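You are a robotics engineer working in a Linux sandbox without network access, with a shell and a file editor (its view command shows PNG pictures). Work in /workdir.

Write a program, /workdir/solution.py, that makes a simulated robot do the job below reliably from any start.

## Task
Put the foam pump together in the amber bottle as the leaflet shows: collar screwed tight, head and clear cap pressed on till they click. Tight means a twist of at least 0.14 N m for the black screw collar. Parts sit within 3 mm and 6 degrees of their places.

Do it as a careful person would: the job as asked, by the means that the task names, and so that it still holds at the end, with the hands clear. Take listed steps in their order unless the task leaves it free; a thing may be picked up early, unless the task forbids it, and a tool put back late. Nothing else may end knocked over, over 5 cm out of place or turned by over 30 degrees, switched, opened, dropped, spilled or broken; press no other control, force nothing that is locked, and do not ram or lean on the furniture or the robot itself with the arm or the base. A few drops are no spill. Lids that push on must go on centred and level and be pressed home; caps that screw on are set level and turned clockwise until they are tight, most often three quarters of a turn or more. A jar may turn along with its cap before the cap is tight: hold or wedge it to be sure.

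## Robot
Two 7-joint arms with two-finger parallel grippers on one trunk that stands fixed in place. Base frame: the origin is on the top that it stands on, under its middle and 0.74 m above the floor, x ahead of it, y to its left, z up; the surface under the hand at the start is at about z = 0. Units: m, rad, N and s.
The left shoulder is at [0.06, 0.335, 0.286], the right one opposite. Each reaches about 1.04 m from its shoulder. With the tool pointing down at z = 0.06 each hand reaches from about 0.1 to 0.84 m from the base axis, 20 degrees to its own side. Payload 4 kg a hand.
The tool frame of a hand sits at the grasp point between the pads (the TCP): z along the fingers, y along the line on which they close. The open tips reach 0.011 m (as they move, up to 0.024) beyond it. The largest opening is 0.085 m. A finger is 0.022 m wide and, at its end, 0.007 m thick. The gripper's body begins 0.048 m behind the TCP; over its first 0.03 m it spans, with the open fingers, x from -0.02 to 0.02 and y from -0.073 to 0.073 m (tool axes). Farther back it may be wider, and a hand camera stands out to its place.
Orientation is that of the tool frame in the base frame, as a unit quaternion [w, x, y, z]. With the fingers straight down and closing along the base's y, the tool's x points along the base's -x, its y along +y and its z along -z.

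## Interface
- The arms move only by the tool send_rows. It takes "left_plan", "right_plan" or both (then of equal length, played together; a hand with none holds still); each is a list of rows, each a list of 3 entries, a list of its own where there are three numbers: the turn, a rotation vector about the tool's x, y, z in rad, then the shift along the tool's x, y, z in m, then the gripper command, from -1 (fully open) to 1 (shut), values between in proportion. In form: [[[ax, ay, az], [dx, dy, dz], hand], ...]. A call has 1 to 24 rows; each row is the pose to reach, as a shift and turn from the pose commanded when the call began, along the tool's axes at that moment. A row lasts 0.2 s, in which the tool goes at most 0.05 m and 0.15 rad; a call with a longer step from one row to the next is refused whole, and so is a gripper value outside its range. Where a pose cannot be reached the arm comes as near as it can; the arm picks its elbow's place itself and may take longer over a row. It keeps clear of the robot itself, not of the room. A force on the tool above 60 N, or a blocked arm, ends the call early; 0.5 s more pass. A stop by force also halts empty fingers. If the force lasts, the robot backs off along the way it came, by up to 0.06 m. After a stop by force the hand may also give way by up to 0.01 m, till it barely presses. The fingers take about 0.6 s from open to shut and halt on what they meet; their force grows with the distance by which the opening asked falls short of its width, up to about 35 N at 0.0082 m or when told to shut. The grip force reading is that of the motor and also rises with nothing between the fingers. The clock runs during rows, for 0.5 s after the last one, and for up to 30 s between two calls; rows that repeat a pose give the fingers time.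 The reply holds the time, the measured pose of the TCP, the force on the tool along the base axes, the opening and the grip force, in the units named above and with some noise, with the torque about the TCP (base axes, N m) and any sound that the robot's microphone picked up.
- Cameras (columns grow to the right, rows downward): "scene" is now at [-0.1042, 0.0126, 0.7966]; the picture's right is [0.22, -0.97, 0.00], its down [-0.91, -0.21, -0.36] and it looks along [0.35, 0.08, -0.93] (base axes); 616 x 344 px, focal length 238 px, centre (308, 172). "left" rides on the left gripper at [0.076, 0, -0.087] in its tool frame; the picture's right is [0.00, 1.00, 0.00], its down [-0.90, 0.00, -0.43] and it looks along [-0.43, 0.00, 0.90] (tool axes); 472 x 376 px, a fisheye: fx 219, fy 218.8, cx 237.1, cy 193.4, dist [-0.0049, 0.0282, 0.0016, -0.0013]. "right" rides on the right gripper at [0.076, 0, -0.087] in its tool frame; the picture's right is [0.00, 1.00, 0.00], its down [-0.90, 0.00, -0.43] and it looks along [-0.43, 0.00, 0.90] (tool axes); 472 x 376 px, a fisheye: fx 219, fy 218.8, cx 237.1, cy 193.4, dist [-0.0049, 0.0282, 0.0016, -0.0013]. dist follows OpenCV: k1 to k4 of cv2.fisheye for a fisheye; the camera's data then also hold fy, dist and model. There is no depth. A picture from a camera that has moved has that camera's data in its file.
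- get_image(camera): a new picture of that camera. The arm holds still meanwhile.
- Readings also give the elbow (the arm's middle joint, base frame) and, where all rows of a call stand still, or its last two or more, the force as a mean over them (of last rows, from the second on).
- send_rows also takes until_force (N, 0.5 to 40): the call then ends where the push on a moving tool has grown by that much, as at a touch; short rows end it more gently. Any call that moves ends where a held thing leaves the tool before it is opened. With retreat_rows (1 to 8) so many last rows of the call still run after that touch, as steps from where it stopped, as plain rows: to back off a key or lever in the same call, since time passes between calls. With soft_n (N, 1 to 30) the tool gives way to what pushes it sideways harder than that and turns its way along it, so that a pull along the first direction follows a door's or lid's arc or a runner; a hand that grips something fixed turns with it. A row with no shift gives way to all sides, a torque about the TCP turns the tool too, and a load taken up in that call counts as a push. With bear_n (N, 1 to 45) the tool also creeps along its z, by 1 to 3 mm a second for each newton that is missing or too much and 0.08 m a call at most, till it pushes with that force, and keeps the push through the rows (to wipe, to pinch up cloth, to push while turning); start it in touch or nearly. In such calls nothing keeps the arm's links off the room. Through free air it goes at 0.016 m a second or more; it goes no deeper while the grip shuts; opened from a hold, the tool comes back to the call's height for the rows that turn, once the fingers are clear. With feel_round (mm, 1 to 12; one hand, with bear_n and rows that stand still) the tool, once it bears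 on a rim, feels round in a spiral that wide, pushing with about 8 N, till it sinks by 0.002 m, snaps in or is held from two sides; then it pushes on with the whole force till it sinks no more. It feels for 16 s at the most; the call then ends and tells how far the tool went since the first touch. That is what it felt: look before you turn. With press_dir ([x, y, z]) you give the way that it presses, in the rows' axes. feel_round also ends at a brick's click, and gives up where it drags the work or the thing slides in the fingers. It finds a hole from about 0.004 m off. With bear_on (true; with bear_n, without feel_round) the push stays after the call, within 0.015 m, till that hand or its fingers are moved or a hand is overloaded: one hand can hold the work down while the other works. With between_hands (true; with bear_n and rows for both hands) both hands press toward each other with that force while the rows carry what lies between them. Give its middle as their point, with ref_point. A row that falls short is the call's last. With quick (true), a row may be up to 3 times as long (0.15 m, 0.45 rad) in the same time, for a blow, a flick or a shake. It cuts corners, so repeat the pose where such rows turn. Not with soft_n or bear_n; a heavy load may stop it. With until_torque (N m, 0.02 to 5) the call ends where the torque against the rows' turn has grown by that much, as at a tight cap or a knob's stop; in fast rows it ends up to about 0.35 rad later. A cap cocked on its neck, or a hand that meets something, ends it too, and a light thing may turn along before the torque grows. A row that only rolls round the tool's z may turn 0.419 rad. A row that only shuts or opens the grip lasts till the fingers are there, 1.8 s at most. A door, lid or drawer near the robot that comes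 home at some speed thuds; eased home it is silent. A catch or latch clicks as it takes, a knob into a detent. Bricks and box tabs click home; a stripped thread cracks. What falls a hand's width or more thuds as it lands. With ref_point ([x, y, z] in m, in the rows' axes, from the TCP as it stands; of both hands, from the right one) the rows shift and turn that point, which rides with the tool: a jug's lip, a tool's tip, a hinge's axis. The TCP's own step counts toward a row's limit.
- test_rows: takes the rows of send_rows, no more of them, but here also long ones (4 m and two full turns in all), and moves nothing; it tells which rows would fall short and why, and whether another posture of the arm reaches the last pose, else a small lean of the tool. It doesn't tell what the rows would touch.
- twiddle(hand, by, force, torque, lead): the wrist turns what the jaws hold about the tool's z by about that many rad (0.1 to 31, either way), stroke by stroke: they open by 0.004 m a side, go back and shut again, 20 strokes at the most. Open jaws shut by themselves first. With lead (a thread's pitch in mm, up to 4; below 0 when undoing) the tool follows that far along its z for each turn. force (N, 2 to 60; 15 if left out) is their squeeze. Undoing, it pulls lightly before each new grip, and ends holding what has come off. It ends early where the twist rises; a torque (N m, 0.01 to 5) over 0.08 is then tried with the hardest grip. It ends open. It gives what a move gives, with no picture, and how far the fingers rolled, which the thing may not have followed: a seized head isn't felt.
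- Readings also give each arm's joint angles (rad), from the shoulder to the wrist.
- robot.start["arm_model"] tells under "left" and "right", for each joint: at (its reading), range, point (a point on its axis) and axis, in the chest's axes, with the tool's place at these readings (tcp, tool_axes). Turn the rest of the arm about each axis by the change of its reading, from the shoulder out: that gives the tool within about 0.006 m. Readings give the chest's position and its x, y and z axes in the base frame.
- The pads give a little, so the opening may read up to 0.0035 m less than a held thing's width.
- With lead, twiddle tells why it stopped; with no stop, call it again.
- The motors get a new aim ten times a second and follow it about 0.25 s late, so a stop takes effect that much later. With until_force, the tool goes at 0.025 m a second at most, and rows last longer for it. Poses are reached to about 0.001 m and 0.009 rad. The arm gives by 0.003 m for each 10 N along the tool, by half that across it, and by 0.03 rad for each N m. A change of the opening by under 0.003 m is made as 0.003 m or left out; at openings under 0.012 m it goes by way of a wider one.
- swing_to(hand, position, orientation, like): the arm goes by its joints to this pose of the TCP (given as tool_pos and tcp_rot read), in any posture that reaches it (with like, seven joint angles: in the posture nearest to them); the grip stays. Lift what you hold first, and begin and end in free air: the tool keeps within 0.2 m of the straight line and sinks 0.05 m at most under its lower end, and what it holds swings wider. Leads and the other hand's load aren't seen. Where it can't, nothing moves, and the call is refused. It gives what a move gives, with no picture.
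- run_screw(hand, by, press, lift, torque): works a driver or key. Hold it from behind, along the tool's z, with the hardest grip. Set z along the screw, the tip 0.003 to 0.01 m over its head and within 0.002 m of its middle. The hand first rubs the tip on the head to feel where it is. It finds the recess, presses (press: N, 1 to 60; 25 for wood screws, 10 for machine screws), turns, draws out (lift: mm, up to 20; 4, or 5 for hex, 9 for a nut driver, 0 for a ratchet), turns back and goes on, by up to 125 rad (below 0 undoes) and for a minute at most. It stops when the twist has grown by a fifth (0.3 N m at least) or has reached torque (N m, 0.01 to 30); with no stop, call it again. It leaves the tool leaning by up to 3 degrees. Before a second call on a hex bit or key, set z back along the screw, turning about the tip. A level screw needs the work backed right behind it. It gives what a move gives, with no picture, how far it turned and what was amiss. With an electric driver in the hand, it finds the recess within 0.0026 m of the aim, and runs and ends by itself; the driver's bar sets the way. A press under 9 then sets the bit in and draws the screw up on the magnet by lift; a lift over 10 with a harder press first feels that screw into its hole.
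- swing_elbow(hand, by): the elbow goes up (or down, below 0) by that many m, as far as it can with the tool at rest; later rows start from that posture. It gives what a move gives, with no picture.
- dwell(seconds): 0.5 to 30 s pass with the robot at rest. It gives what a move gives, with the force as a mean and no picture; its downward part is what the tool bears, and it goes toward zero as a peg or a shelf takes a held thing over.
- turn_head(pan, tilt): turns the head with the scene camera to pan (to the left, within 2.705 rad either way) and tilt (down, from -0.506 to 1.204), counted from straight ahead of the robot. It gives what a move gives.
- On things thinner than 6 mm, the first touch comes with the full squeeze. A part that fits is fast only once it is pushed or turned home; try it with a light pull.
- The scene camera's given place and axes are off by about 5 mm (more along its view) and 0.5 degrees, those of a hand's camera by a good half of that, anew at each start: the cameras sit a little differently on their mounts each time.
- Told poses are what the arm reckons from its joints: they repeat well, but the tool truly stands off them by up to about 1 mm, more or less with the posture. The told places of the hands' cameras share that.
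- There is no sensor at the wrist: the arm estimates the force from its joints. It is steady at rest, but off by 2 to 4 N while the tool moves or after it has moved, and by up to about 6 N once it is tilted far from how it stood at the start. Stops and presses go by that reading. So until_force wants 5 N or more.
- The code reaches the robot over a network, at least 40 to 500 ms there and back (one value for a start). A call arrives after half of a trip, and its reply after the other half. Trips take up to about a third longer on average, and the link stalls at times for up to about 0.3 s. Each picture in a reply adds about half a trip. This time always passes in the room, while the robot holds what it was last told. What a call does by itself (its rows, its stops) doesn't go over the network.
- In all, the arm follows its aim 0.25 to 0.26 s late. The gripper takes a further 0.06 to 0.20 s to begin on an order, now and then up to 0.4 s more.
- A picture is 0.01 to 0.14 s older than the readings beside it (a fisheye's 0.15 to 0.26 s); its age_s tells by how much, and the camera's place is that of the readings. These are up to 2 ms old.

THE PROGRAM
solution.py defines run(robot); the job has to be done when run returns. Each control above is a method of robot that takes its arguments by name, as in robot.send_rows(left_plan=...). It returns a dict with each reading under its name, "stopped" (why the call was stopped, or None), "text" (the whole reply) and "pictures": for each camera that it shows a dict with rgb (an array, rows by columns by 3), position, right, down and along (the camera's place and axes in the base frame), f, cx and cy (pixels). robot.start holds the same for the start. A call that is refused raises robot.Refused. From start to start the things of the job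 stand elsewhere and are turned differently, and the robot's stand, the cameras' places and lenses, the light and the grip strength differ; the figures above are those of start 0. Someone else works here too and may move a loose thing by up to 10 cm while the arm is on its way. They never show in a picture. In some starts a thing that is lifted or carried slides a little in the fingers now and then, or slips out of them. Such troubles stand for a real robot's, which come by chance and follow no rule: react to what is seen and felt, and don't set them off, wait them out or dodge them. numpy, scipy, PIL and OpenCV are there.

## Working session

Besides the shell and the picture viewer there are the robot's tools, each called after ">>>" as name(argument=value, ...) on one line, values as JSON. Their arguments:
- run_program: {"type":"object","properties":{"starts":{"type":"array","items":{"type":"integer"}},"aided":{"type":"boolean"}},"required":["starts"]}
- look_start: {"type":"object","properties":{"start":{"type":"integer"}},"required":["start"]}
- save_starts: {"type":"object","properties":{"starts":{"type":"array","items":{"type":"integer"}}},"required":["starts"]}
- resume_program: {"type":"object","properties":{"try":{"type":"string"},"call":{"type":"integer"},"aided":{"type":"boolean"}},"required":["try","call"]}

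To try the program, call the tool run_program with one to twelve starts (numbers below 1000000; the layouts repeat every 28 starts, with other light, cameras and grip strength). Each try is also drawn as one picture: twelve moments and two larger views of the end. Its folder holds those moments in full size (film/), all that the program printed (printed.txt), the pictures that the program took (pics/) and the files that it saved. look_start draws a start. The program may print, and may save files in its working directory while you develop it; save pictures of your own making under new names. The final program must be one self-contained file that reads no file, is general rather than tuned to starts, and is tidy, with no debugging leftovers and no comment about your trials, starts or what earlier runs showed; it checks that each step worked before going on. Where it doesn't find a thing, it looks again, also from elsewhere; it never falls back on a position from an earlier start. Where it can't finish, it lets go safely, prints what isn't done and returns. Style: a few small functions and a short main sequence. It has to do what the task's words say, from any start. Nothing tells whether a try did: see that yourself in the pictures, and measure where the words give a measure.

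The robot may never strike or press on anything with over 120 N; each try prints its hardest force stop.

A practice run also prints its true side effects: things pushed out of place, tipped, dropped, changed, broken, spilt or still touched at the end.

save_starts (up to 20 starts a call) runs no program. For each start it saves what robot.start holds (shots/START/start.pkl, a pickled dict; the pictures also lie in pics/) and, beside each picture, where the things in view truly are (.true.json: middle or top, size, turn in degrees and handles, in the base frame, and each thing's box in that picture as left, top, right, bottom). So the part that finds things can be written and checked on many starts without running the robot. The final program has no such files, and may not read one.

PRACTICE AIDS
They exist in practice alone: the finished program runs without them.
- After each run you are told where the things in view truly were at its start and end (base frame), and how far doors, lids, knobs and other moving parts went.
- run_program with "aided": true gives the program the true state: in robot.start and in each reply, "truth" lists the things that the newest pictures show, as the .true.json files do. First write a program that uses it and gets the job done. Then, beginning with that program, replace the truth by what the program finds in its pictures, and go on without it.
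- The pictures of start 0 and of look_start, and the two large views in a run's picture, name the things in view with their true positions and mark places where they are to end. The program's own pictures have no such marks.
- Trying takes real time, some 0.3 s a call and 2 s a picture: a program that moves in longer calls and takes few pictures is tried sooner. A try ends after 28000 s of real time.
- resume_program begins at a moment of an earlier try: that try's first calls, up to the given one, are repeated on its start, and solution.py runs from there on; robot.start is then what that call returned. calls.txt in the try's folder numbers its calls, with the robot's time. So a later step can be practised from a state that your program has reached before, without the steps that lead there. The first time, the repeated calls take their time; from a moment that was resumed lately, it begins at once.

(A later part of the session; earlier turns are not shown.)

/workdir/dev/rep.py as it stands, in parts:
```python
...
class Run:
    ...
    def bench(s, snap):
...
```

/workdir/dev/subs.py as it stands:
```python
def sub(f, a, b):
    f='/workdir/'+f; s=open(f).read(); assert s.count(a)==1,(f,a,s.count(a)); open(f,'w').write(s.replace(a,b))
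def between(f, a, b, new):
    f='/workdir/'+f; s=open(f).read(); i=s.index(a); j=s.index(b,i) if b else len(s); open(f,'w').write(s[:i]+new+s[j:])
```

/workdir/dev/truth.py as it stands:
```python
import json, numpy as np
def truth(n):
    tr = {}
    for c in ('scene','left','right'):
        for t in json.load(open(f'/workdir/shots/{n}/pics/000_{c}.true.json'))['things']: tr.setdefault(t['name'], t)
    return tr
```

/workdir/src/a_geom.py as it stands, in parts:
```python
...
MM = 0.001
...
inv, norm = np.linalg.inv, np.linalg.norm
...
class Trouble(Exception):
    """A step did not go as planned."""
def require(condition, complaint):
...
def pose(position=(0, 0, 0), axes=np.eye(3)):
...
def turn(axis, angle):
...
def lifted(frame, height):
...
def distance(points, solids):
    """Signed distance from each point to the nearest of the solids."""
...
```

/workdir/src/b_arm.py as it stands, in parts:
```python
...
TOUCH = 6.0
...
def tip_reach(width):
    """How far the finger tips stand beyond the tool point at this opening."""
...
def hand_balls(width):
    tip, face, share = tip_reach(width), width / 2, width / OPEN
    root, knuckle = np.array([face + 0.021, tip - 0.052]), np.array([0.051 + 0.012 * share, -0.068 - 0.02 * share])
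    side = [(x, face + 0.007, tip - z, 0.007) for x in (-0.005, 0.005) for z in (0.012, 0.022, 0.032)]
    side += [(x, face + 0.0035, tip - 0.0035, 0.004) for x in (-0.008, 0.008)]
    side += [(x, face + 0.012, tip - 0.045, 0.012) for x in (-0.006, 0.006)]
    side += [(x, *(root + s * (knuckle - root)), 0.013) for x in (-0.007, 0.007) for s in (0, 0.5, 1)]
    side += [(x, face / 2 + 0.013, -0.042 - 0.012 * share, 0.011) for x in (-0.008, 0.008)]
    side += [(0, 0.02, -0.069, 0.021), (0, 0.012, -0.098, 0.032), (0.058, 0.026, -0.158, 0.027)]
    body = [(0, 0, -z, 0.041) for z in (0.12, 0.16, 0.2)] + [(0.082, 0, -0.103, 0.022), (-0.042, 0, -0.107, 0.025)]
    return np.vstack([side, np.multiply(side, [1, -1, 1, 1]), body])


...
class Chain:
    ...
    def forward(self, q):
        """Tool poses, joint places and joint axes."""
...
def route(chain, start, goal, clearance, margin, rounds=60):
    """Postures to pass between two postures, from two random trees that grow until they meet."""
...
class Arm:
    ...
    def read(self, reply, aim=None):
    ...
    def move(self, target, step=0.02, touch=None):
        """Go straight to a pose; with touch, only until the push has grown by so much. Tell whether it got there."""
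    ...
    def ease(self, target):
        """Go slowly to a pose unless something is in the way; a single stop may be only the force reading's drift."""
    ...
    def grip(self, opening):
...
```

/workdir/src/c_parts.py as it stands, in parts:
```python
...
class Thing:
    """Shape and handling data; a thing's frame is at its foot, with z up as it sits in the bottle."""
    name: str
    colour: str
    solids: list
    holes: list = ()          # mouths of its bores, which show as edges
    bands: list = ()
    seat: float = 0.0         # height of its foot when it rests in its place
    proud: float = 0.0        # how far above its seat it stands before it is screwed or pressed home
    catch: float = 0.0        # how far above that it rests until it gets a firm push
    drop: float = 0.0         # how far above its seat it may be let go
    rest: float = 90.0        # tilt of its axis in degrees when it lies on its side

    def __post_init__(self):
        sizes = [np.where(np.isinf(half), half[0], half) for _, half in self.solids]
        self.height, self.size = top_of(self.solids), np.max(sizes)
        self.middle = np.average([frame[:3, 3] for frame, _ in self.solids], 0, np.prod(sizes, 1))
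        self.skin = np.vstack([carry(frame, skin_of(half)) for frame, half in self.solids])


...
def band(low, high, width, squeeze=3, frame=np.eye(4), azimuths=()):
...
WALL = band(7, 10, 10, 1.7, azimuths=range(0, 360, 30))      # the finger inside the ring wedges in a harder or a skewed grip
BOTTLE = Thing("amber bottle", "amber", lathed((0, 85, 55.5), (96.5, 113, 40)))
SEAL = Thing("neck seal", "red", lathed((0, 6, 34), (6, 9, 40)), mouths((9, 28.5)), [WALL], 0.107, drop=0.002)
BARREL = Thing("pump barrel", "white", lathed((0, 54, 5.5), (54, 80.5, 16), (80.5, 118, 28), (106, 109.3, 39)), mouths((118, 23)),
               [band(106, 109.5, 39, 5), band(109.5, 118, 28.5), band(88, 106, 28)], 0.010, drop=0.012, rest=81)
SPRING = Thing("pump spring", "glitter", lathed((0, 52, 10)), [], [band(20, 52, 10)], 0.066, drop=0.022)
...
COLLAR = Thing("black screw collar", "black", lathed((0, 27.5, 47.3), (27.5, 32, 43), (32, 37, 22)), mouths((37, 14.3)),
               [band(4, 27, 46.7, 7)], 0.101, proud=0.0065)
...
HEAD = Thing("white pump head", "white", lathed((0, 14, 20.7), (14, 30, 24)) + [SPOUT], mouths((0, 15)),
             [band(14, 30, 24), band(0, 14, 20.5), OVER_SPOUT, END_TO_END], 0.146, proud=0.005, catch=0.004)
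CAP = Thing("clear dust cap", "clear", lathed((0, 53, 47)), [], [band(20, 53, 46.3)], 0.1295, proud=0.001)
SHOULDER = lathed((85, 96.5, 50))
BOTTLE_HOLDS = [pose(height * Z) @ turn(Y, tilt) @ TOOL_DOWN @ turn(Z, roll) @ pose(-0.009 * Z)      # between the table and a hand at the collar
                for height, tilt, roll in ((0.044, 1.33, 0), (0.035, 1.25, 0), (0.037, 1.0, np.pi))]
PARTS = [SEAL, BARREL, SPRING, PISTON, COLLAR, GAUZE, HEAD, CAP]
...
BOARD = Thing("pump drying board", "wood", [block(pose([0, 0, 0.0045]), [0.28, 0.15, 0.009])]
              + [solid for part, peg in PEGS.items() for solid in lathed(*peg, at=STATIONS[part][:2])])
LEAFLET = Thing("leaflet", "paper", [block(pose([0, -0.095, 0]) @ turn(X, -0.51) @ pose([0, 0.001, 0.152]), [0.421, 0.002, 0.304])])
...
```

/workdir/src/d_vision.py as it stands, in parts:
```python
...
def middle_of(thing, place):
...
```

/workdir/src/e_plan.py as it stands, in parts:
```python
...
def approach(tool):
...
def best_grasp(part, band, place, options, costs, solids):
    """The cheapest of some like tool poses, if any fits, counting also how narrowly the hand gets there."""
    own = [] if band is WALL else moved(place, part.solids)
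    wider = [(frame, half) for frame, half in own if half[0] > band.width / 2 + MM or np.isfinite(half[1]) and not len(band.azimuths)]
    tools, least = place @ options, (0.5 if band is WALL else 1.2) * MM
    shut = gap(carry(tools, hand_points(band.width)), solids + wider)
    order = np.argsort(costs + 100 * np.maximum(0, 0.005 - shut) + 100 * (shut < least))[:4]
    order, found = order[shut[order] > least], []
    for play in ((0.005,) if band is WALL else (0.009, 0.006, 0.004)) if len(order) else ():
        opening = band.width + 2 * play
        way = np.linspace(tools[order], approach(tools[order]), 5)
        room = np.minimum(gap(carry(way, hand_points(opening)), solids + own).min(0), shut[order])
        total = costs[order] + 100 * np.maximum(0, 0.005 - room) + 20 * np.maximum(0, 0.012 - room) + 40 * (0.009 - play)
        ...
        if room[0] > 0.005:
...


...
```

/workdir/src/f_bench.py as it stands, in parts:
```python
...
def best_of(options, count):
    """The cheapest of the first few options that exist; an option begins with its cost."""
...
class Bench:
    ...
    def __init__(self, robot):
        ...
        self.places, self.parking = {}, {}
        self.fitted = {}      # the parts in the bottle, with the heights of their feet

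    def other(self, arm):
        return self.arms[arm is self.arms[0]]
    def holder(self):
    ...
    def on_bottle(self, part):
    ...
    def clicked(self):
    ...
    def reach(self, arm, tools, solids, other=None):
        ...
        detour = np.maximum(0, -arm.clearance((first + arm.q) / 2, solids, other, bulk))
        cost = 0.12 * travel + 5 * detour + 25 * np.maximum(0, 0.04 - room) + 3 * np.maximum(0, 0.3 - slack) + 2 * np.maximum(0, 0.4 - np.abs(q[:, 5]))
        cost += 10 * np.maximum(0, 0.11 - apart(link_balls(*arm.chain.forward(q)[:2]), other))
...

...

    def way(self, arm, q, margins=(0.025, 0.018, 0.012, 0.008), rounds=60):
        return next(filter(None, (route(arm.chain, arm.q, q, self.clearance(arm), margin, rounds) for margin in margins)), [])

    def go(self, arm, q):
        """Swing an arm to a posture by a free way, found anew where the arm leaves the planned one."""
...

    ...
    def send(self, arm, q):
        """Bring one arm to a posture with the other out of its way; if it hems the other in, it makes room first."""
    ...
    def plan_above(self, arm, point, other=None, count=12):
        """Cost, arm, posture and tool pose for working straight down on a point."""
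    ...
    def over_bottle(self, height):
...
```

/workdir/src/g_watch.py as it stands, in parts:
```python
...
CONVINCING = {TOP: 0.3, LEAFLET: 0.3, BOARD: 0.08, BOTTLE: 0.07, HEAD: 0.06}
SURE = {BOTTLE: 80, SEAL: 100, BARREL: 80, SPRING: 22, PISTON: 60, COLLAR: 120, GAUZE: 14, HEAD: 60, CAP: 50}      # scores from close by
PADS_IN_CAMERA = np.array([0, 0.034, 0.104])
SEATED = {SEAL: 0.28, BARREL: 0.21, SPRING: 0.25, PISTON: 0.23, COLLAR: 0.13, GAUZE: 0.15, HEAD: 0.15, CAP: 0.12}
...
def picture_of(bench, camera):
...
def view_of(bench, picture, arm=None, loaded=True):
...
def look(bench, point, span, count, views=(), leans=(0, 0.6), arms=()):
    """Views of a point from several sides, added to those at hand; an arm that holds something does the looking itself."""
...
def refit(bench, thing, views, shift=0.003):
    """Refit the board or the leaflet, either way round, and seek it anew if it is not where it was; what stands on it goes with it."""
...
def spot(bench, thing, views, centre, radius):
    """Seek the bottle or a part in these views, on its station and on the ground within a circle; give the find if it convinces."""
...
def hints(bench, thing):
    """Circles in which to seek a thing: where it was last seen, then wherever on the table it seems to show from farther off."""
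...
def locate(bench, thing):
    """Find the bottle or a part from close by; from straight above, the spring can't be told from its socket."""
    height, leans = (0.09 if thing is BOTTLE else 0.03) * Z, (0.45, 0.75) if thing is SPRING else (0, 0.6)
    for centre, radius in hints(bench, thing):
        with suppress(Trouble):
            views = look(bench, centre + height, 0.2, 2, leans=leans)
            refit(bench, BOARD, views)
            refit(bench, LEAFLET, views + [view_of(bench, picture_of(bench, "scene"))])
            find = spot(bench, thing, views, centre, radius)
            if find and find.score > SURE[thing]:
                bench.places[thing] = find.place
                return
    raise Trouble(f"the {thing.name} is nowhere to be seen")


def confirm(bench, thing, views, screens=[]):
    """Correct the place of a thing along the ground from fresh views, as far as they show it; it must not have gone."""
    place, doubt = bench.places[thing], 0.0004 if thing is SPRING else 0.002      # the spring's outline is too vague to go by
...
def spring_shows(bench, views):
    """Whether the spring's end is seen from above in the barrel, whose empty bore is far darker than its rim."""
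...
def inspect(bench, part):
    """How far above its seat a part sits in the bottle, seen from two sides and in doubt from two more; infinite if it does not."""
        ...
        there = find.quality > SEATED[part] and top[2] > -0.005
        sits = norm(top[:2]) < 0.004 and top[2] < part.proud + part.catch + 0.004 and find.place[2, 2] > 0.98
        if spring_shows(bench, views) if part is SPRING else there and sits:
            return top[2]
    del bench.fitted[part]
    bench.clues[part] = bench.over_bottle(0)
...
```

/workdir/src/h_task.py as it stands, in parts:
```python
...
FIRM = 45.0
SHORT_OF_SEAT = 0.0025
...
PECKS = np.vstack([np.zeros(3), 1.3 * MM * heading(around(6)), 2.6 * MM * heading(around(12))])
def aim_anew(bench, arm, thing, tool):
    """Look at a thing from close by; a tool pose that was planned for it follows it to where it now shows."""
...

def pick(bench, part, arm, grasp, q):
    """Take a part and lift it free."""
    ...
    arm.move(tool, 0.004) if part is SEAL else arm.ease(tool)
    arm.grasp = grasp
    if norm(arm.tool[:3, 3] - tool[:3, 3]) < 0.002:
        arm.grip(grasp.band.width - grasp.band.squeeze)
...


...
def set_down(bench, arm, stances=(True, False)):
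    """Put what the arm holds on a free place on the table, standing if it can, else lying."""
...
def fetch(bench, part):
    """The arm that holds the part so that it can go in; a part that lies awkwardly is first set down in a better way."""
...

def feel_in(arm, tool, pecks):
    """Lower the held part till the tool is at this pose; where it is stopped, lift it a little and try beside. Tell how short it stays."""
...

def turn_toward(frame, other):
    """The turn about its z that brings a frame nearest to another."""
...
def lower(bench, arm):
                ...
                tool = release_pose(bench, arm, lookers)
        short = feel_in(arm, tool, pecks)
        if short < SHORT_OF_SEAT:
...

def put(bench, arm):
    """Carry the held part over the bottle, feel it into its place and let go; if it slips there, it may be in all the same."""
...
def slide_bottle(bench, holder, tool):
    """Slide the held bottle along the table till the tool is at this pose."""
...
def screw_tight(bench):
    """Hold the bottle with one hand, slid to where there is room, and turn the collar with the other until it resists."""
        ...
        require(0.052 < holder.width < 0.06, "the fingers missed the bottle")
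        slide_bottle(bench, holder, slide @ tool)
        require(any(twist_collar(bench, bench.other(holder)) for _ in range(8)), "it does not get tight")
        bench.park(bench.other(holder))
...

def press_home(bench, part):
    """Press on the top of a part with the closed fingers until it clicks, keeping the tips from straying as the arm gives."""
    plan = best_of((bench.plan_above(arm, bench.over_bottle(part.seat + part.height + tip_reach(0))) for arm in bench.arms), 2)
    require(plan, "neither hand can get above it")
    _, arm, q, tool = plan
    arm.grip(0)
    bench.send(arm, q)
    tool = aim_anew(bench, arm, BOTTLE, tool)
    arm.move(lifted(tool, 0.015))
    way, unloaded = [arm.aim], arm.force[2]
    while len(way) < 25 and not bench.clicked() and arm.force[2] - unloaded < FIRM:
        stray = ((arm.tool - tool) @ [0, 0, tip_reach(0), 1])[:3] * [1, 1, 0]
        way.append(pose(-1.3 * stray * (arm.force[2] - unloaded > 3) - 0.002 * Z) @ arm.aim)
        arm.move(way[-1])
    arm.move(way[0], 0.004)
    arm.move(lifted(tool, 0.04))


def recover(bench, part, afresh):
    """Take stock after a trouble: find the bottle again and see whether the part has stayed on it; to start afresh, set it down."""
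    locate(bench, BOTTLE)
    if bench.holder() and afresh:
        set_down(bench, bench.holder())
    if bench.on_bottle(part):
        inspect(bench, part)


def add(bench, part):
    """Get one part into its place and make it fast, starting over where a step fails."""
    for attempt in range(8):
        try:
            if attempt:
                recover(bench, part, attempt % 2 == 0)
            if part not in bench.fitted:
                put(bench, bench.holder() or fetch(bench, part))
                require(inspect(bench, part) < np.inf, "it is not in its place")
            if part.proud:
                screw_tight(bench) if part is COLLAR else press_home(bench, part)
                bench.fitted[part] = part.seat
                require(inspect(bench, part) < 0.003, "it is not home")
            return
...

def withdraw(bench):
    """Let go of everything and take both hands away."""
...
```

```bash
cd /workdir && grep -h "spot_fitted head" runs/06[4-7]_*/log.txt | cut -c12-130 | head -60; grep -h "watchers" runs/06[4-7]_*/log.txt | awk '{print ($6=="parked")}' | sort | uniq -c
```

```text
  spot_fitted head ->   q-0.06/484 [-247.4 101.8 140.5] tilt 6/90 true [0.375, -0.3, 0.011] cpu 0.9
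  spot_fitted head ->   q-0.09/900 [-264.9 94.5 148.9] tilt 4/90 true [0.375, -0.3, 0.011] cpu 1.9
   spot_fitted head ->   q0.01/771 [-268.5 93.7 218.6] tilt 46/90 true [0.375, -0.3, 0.011] cpu 1.0
  spot_fitted head ->   q0.04/512 [-251.0 97.7 182.2] tilt 51/90 true [0.375, -0.3, 0.011] cpu 1.0
  spot_fitted head ->   q-0.04/1023 [-259.2 94.3 175.9] tilt 49/90 true [0.375, -0.3, 0.011] cpu 2.0
   spot_fitted head ->   q-0.05/526 [-253.9 88.5 167.9] tilt 21/90 true [0.375, -0.3, 0.011] cpu 1.0
   spot_fitted head ->   q-0.09/1056 [-253.0 94.0 166.2] tilt 1/90 true [0.375, -0.3, 0.011] cpu 1.9
  spot_fitted head ->   q0.34/511 [-1.3 0.1 -1.4] tilt 4/3 true [0.122, -0.199, 0.17] cpu 0.4
  spot_fitted head ->   q0.32/507 [-0.4 -1.2 -1.3] tilt 3/0 true [0.122, -0.2, 0.161] cpu 0.3
  spot_fitted head ->   q0.35/465 [1.2 -0.7 -0.6] tilt 4/3 true [0.16, -0.205, 0.167] cpu 0.5
  spot_fitted head ->   q0.37/450 [0.8 -1.1 -0.7] tilt 2/1 true [0.16, -0.204, 0.161] cpu 0.4
  spot_fitted head ->   q0.31/467 [-0.4 0.7 -1.5] tilt 2/1 true [0.165, -0.207, 0.168] cpu 0.4
  spot_fitted head ->   q0.34/443 [-0.2 0.2 -0.7] tilt 1/1 true [0.165, -0.207, 0.161] cpu 0.5
  spot_fitted head ->   q0.36/477 [-1.0 0.3 -1.3] tilt 2/1 true [0.182, 0.137, 0.167] cpu 0.4
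  spot_fitted head ->   q0.31/471 [-1.1 -0.1 -0.6] tilt 1/1 true [0.182, 0.138, 0.161] cpu 0.5
  spot_fitted head ->   q0.33/504 [-0.8 -0.3 -0.8] tilt 27/27 true [0.158, 0.17, 0.17] cpu 1.2
  spot_fitted head ->   q0.37/936 [-0.3 -0.4 -1.1] tilt 27/27 true [0.158, 0.17, 0.17] cpu 2.1
   spot_fitted head ->   q0.28/482 [1.6 0.8 -1.5] tilt 26/27 true [0.158, 0.17, 0.17] cpu 1.1
   spot_fitted head ->   q0.31/985 [1.2 0.6 -1.8] tilt 27/27 true [0.158, 0.17, 0.17] cpu 2.1
  spot_fitted head ->   q0.20/494 [2.1 -1.3 1.2] tilt 34/34 true [0.158, 0.187, 0.169] cpu 1.1
  spot_fitted head ->   q0.26/915 [1.9 -0.8 1.0] tilt 36/34 true [0.158, 0.187, 0.169] cpu 2.0
   spot_fitted head ->   q0.23/481 [2.3 -1.2 0.5] tilt 33/34 true [0.158, 0.187, 0.169] cpu 1.0
   spot_fitted head ->   q0.31/895 [1.7 -0.4 0.2] tilt 35/34 true [0.158, 0.187, 0.169] cpu 1.9
  spot_fitted head ->   q0.15/510 [1.8 -2.1 -0.7] tilt 13/28 true [0.156, 0.177, 0.172] cpu 1.0
  spot_fitted head ->   q0.27/955 [4.9 -1.9 -3.3] tilt 28/28 true [0.156, 0.177, 0.172] cpu 1.8
   spot_fitted head ->   q0.13/462 [2.6 0.3 -1.0] tilt 21/28 true [0.156, 0.177, 0.172] cpu 0.9
   spot_fitted head ->   q0.26/948 [4.6 -1.4 -3.6] tilt 27/28 true [0.156, 0.177, 0.172] cpu 1.7
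  spot_fitted head ->   q0.30/509 [-1.2 0.1 -1.2] tilt 2/3 true [0.148, 0.177, 0.173] cpu 0.4
  spot_fitted head ->   q0.36/994 [-1.4 0.0 -1.6] tilt 3/3 true [0.148, 0.177, 0.173] cpu 0.8
   spot_fitted head ->   q0.30/486 [-2.3 -1.0 -0.7] tilt 2/3 true [0.148, 0.177, 0.173] cpu 0.4
   spot_fitted head ->   q0.34/996 [-1.5 -0.6 -1.5] tilt 3/3 true [0.148, 0.177, 0.173] cpu 0.8
  spot_fitted head ->   q0.16/417 [1.4 1.2 -0.5] tilt 46/43 true [0.136, 0.182, 0.17] cpu 0.8
   spot_fitted head ->   q0.02/471 [-3.0 0.5 -1.5] tilt 6/43 true [0.136, 0.182, 0.17] cpu 0.7
   spot_fitted head ->   q0.24/1025 [6.1 1.8 4.7] tilt 42/43 true [0.136, 0.182, 0.17] cpu 1.5
  spot_fitted head ->   q0.29/510 [3.9 -4.3 3.5] tilt 34/37 true [0.139, 0.184, 0.171] cpu 0.8
  spot_fitted head ->   q0.29/972 [3.5 -4.1 3.0] tilt 35/37 true [0.139, 0.184, 0.171] cpu 1.7
   spot_fitted head ->   q0.20/487 [3.4 -3.5 3.3] tilt 33/37 true [0.139, 0.184, 0.171] cpu 0.9
   spot_fitted head ->   q0.27/963 [3.3 -4.1 2.9] tilt 35/37 true [0.139, 0.184, 0.171] cpu 1.7
   spot_fitted head ->   q0.33/498 [4.3 -2.2 3.6] tilt 33/35 true [0.139, 0.183, 0.17] cpu 0.8
   spot_fitted head ->   q0.27/1037 [4.4 -4.1 3.8] tilt 34/35 true [0.139, 0.183, 0.17] cpu 1.9
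  spot_fitted head ->   q0.24/421 [2.9 -2.8 -4.2] tilt 36/39 true [0.159, 0.185, 0.173] cpu 0.9
  spot_fitted head ->   q0.07/946 [2.0 -2.3 0.7] tilt 26/39 true [0.159, 0.185, 0.173] cpu 2.0
  spot_fitted head ->   q0.04/517 [1.6 6.0 10.6] tilt 15/36 true [0.161, -0.231, 0.17] cpu 0.8
  spot_fitted head ->   q0.19/945 [4.7 1.2 0.8] tilt 38/36 true [0.161, -0.231, 0.17] cpu 1.7
   spot_fitted head ->   q0.30/499 [4.7 2.9 1.3] tilt 34/36 true [0.161, -0.231, 0.17] cpu 0.9
   spot_fitted head ->   q0.22/1020 [5.0 2.1 1.5] tilt 34/36 true [0.161, -0.231, 0.17] cpu 1.7
  spot_fitted head ->   q-0.02/505 [-65.9 -37.1 181.4] tilt 24/90 true [0.224, -0.202, 0.011] cpu 0.9
  spot_fitted head ->   q-0.06/903 [-59.3 -20.9 142.0] tilt 32/90 true [0.224, -0.202, 0.011] cpu 1.8
   spot_fitted head ->   q-0.02/615 [-76.5 -26.6 205.9] tilt 33/90 true [0.224, -0.202, 0.011] cpu 0.9
   spot_fitted head ->   q-0.08/939 [-48.8 -18.8 150.5] tilt 9/90 true [0.224, -0.202, 0.011] cpu 1.9
  spot_fitted head ->   q0.34/506 [-0.8 0.1 -0.8] tilt 3/2 true [0.165, -0.215, 0.167] cpu 0.4
  spot_fitted head ->   q0.44/452 [0.6 -0.4 -0.8] tilt 1/1 true [0.164, -0.216, 0.161] cpu 0.4
  spot_fitted head ->   q0.29/496 [-0.6 0.4 -1.8] tilt 2/1 true [0.151, 0.121, 0.167] cpu 0.4
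  spot_fitted head ->   q0.34/482 [0.9 -1.2 -1.3] tilt 1/1 true [0.151, 0.121, 0.161] cpu 0.4
  spot_fitted head ->   q0.36/477 [-0.8 -0.2 -0.6] tilt 0/2 true [0.194, 0.176, 0.167] cpu 0.4
  spot_fitted head ->   q0.41/463 [-1.6 0.1 0.3] tilt 4/2 true [0.194, 0.176, 0.161] cpu 0.4
  spot_fitted head ->   q0.29/501 [5.8 -1.2 2.7] tilt 34/35 true [0.176, 0.186, 0.171] cpu 0.9
  spot_fitted head ->   q0.30/969 [5.3 -0.2 2.4] tilt 34/35 true [0.176, 0.186, 0.171] cpu 2.0
   spot_fitted head ->   q0.32/518 [5.1 -0.7 2.6] tilt 32/35 true [0.176, 0.186, 0.171] cpu 1.0
   spot_fitted head ->   q0.30/998 [5.5 -1.3 2.6] tilt 34/35 true [0.176, 0.186, 0.171] cpu 2.0
    163 0
     30 1
```

```bash
cd /workdir && cat dev/dry.py; cat dev/par.sh
```

```text
"""Planning dry run of whole layouts."""
import sys, pickle, time, json, glob
sys.path.insert(0,'/workdir/dev')
from truth import truth
exec(''.join(open(f).read() for f in sorted(glob.glob('/workdir/src/[a-f]_*.py')))+open('/workdir/dev/aid.py').read())
class R: pass
def mk(n):
    r=R(); r.start=pickle.load(open(f'/workdir/shots/{n}/start.pkl','rb')); b=Bench(r); T=truth(n)
    b.places={NAMES[k]:v for k,v in pickle.load(open(f'/workdir/dev/found/found{n}.pkl','rb'))[0].items()}
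    b.places[LEAFLET]=true_pose(T[LEAFLET.name])
    for p in PARTS:
        b.places.setdefault(p,b.station(p))
        if norm((b.places[p]-b.station(p))[:3,3])<.005 and b.places[p][2,2]>.99: b.places[p]=b.station(p)
    true_room(b,b.places[BOARD])
    for a in b.arms: b.choose_parking(a)
    return b
def put_at(a,q): a.q=q; a.tool=a.aim=a.chain.forward(q[None])[0][0]
def trip(b,a,q):
    for m in (0.025,0.018,0.012,0.008):
        w=b.way(a,q,[m])
        if w: put_at(a,q); return '' if m==.025 else '(m%d)'%(1000*m)
    put_at(a,q); return '(NOWAY)'
def to(a,tool): put_at(a,a.chain.follow(a.q[None],tool)[0][0])
def send(b,a,q):
    o=b.other(a); return ('' if b.parked(o) else trip(b,o,b.parking[o]))+trip(b,a,q)
def take(b,part,p):
    c,a,g,q=p; a.width=g.opening; s=send(b,a,q); T=b.places[part]@g.tool; to(a,T); to(a,lifted(T,b.lift(part))); a.part,a.grasp,a.width=part,g,g.band.width; del b.places[part]
    return '%s%.0f g%.1f op%.0f'%(a.side[0],1000*g.band.width,g.cost,500*(g.opening-g.band.width))+s
if __name__=='__main__':
  for n in map(int,sys.argv[1:]):
    t0=time.time(); b=mk(n); out=[''.join(trip(b,a,b.parking[a]) for a in b.arms)]
    for part in PARTS:
        s=SHORT=part.name.split()[-1][:4]+':'
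        for k in range(3):
            p=b.plan_direct(part)
            if p: break
            p,st=next(((p,st) for st in (True,False) for p in [b.plan_shift(part,st)] if p),(None,None))
            if not p: s+='NOPLAN'; break
            s+=take(b,part,p); a=p[1]; d=b.plan_set_down(a,part,p[2],st)
            if not d: s+='NOSET'; a.part=None; p=None; break
            s+=send(b,a,d[1])+(' stand ' if st else ' lie '); b.places[part]=d[2]; a.part=None; p=None
        if p:
            s+=take(b,part,p); a=p[1]; d=b.plan_put(a,part,p[2]); s+=send(b,a,d[1]) if d else 'NOPUT'; a.part=None
        b.places.pop(part,None); b.fitted[part]=part.seat+part.proud
        if part is COLLAR:
            h=b.fitted[part]+.009+tip_reach(.047); p,sh=next(((p,sh) for sh in b.roomy_shifts() for p in [b.plan_hold(h,sh)] if p),(None,None))
            if not p: s+=' NOHOLD'
            else:
                a=p[1]; a.width=OPEN; s+=' hold '+a.side[0]+send(b,a,p[2]); to(a,p[3]); to(a,p[4]@p[3]); a.width=.055; o=b.other(a); P=b.places[BOTTLE]; b.places[BOTTLE]=pose(sh)@P; d=b.plan_above(o,b.over_bottle(h),a.balls()); o.width=.07
                s+=' sh%.0f base %.0f c%.1f'%(1000*norm(sh),1000*(.06+distance(b.over_bottle(.1),ARM_BASES)),p[0])+(trip(b,o,d[2])+' lk%.0f'%(1000*apart(o.balls()[:19],a.balls()[:19])) if d else 'NOABOVE'); s+=trip(b,o,b.parking[o]); put_at(a,p[2]); b.places[BOTTLE]=P
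        elif part.proud:
            p=best_of((b.plan_above(a,b.over_bottle(part.seat+part.height+tip_reach(0))) for a in b.arms),2); s+=(send(b,p[1],p[2]) if p else ' NOPRESS')
        b.fitted[part]=part.seat; out.append(s)
    print(n,'%.0fs'%(time.time()-t0),' | '.join(out),flush=True)
#!/bin/bash
# dev/par.sh script [starts...]
export OMP_NUM_THREADS=1 OPENBLAS_NUM_THREADS=1; s=$1; shift; a=(${@:-$(seq 0 27)}); e=(); o=()
for i in "${!a[@]}"; do if ((i%2)); then o+=(${a[i]}); else e+=(${a[i]}); fi; done
python3 $s ${e[@]} > /tmp/a.txt & python3 $s ${o[@]} > /tmp/b.txt; wait; sort -s -n -k1,1 /tmp/a.txt /tmp/b.txt
```

```bash
cd /workdir && cp -r src /tmp/src_ctx16_start && cat > /tmp/e1.py <<'EOF'
exec(open('/workdir/dev/subs.py').read())
# parts
sub('src/c_parts.py', '''    drop: float = 0.0         # how far above its seat it may be let go
''', '''    drop: float = 0.0         # how far above its seat it may be let go
    sinks: float = 0.0        # from how far above its seat it goes down better when let go than in the fingers
''')
sub('src/c_parts.py', "0.010, drop=0.012, rest=81)", "0.010, drop=0.012, sinks=0.025, rest=81)")
sub('src/c_parts.py', "[band(20, 53, 46.3)]", "[band(20, 53, 46.3, 4.5)]")
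sub('src/c_parts.py', "@ pose(-0.009 * Z)      # between", "@ pose(-0.004 * Z)      # between")
# thin parts
sub('src/b_arm.py', "side += [(x, face + 0.0035, tip - 0.0035, 0.004) for x in (-0.008, 0.008)]", "side += [(x, face + 0.0035, tip - 0.004, 0.004) for x in (-0.008, 0.008)]")
sub('src/e_plan.py', "(0.5 if band is WALL else 1.2) * MM", "(0.3 if band.width < 0.011 else 1.2) * MM")
# carrying
sub('src/f_bench.py', "cost = 0.12 * travel + 5", "cost = (0.3 if arm.part else 0.12) * travel + 5")
between('src/f_bench.py', "    def way(self", "    def go(self", '''    def low_clearance(self, arm, goal):
        """Clearance on a way that keeps a load low and well over the table, as far as the way's ends do."""
        zone, clearance = [(self.table[0], self.table[1] - [0.15, 0.15, 0.2])], self.clearance(arm)

        def outside(q):
            return np.maximum(0, distance(arm.chain.forward(q)[0][:, :3, 3], zone))
        leeway = outside(np.array([arm.q, goal])).max() + 0.025
        return lambda q: np.minimum(clearance(q), leeway - outside(q))

    def way(self, arm, q, margins=(0.025, 0.018, 0.012, 0.008), rounds=60):
        tests = [(self.low_clearance(arm, q), 0.02)] * bool(arm.part) + [(self.clearance(arm), margin) for margin in margins]
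        return next(filter(None, (route(arm.chain, arm.q, q, *test, rounds) for test in tests)), [])

''')
sub('src/f_bench.py', '''        self.fitted = {}      # the parts in the bottle, with the heights of their feet
''', '''        self.fitted = {}      # the parts in the bottle, with the heights of their feet
        self.spout = 0 * X    # the way that the head's spout points, once it is on
''')
# watching
sub('src/g_watch.py', "SURE = {BOTTLE: 80,", "SURE = {BOTTLE: 60,")
between('src/g_watch.py', "    for centre, radius in hints(bench, thing):", "    raise Trouble(f\"the {thing.name} is nowhere", '''    for centre, radius in hints(bench, thing):
        views = []
        with suppress(Trouble):
            for _ in range(2):
                views = look(bench, centre + height, 0.2, 2, views, leans)
                refit(bench, BOARD, views)
                refit(bench, LEAFLET, views + [view_of(bench, picture_of(bench, "scene"))])
                find = spot(bench, thing, views, centre, radius)
                require(find, "it is not there")
                if find.score > SURE[thing]:
                    bench.places[thing] = find.place
                    return
                centre = middle_of(thing, find.place) * [1, 1, 0]
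''')
between('src/g_watch.py', "        sits = norm(top[:2])", "    del bench.fitted[part]", '''        sits = norm(top[:2]) < 0.004 + part.sinks / 8 and top[2] < part.proud + part.catch + part.sinks + 0.004 and find.place[2, 2] > 0.98
        if part is SPRING and spring_shows(bench, views):
            return 0
        if part is not SPRING and there and sits:
            if part is HEAD:
                bench.spout = find.place[:3, 0] * [1, 1, 0]
            if part.sinks:
                bench.fitted[part] = part.seat + top[2] * (top[2] > HOME)
            return top[2]
''')
sub('src/g_watch.py', "PADS_IN_CAMERA =", "HOME = 0.003          # a part that shows no higher over its seat is home\nPADS_IN_CAMERA =")
# task
between('src/h_task.py', "def pick(bench", "    arm.grasp = grasp\n", '''def feel_depth(arm, tool):
    """How far below this pose the finger inside the seal is just clear of what lies there."""
    arm.ease(lifted(tool, 0.002))
    touched = not arm.move(lifted(tool, -0.01), 0.003, TOUCH)
    return min(0, arm.aim[2, 3] + 0.7 * MM - tool[2, 3]) * touched


def pick(bench, part, arm, grasp, q):
    """Take a part and lift it free."""
    arm.grip(grasp.opening)
    bench.send(arm, q)
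    tool = aim_anew(bench, arm, part, bench.places[part] @ grasp.tool)
    arm.move(approach(tool))
    if part is SEAL:
        tool, grasp.tool = lifted(np.array([tool, grasp.tool]), feel_depth(arm, tool))
        arm.move(tool, 0.004)
    else:
        arm.ease(tool)
''')
between('src/h_task.py', "def feel_in(", "def turn_toward", '''def feel_in(arm, tool, pecks, slant):
    """Lower the held part at a slant till the tool is at this pose; where it is stopped, lift it a little and try beside.
    Tell how much too short it stays."""
    centre, least, peck, height = np.zeros(3), np.inf, 0, arm.aim[2, 3] - tool[2, 3]
    while peck < pecks:
        aim = pose(centre + PECKS[peck]) @ tool
        arm.move(pose(height * (Z + slant)) @ aim)
        arm.move(lifted(aim, -0.002), 0.003, TOUCH)
        short = arm.tool[2, 3] - tool[2, 3]
        if short < SHORT_OF_SEAT + arm.part.sinks:
            return 0
        if short < least - 0.002:
            centre, least, peck = centre + PECKS[peck], short, 0
        peck, height = peck + 1, short + 0.002
        arm.move(lifted(aim, height))
    return short


''')
between('src/h_task.py', "        short = feel_in(arm, tool, pecks)", "def put(", '''        short = feel_in(arm, tool, pecks, 0.07 * bench.spout)      # the cap's rim passes wide of the spout
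        if not short:
            return
    if short > 0.008:      # any deeper, it might take along what it is stuck on
        arm.move(lifted(arm.aim, hover - arm.aim[2, 3]), 0.008)
        if arm.part is CAP and short > 0.04:      # its two ends look alike
            arm.grasp.tool = pose(CAP.height * Z) @ turn(X, np.pi) @ arm.grasp.tool
        else:
            set_down(bench, arm)
        raise Trouble("it does not go in")


''')
sub('src/h_task.py', '''        slide_bottle(bench, holder, slide @ tool)
''', '''        slide_bottle(bench, holder, slide @ tool)
''')
between('src/h_task.py', "def press_home(", "def withdraw(", '''def press_home(bench, part):
    """Press on the top of a part with the finger tips until it clicks or sits, keeping them from straying as the arm gives."""
    opening, force = (0.018, 2 * TOUCH) if part is BARREL else (0, FIRM)
    top = bench.over_bottle(bench.fitted[part] + part.height + tip_reach(opening))
    plan = best_of((bench.plan_above(arm, top) for arm in bench.arms), 2)
    require(plan, "neither hand can get above it")
    _, arm, q, tool = plan
    arm.grip(opening)
    bench.send(arm, q)
    tool = aim_anew(bench, arm, BOTTLE, tool)
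    arm.move(lifted(tool, 0.015))
    way, unloaded = [arm.aim], arm.force[2]
    while len(way) < 28 and not bench.clicked() and arm.force[2] - unloaded < force:
        stray = ((arm.tool - tool) @ [0, 0, tip_reach(0), 1])[:3] * [1, 1, 0]
        way.append(pose(-1.3 * stray * (arm.force[2] - unloaded > 3) - 0.002 * Z) @ arm.aim)
        arm.move(way[-1])
    arm.move(way[0], 0.004)
    arm.move(lifted(tool, 0.04))


def recover(bench, part, afresh):
    """Take stock after a trouble: find the bottle again and see what has stayed on it; to start afresh, set down what is held."""
    if bench.holder() and afresh:
        set_down(bench, bench.holder())
    locate(bench, BOTTLE)
    if bench.on_bottle(part):
        inspect(bench, part)
    for below in PARTS[:PARTS.index(part)][-1:]:
        if not (below.proud or bench.holder() or bench.on_bottle(part) and part in bench.places or part in bench.fitted):
            if inspect(bench, below) == np.inf:
                add(bench, below)


def add(bench, part):
    """Get one part into its place and make it fast, starting over where a step fails."""
    for attempt in range(8):
        try:
            if attempt:
                recover(bench, part, attempt % 2 == 0)
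            if part not in bench.fitted:
                put(bench, bench.holder() or fetch(bench, part))
                require(inspect(bench, part) < np.inf, "it is not in its place")
            if part.proud or bench.fitted[part] > part.seat:
                screw_tight(bench) if part is COLLAR else press_home(bench, part)
                bench.fitted[part] = part.seat
                require(inspect(bench, part) < HOME, "it is not home")
            return
        except Trouble as trouble:
            print(f"{part.name}: {trouble}")
    raise Trouble(f"gave up on the {part.name}")


''')
EOF
python3 /tmp/e1.py; grep -n "def settled" -B3 -A22 src/d_vision.py
```

```text
257-    return [pose(-carry(way, thing.middle[None])[0] * [1, 1, 0]) @ way for way in ways]
258-
259-
260:def settled(thing, place, ground):
261-    """The pose raised or lowered till the thing touches the table or the board."""
262-    skin = carry(place, thing.skin)
263-    floor = np.where(distance(skin * [1, 1, 0] + 0.005 * Z, ground) < 0, 0.009, 0)
264-    return lifted(place, np.max(floor - skin[:, 2])) if thing in PARTS else place
265-
266-
267-def rested(thing, place, ground):
268-    """A found pose put right: standing or lying flat where it nearly does, and on the ground where it nearly touches it."""
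269-    for up, least in [(Z, 0.99), (-Z, 0.99)] + [([-0.4, side, 0], 0.93) for side in (-0.917, 0.917) if thing is HEAD]:
270-        if place[2, :3] @ up > least:
271-            place = nudge(np.r_[0, 0, 0, np.cross(place[:3, :3] @ up, Z)], middle_of(thing, place)) @ place
272-    return settled(thing, place, ground) if abs(settled(thing, place, ground) - place).max() < 0.004 else place
273-
274-
275-def middle_of(thing, place):
276-    return carry(place, thing.middle[None])[0]
277-
278-
279-def freedom(thing, shift, angle):
280-    """How a thing at rest may be off: parts in any way, the others only along the table."""
281-    return [shift, shift, 0.4 * shift, angle, angle, angle] if thing in PARTS else [shift, shift, 0, 0, 0, angle * (thing.name != BOTTLE.name)]
282-
```

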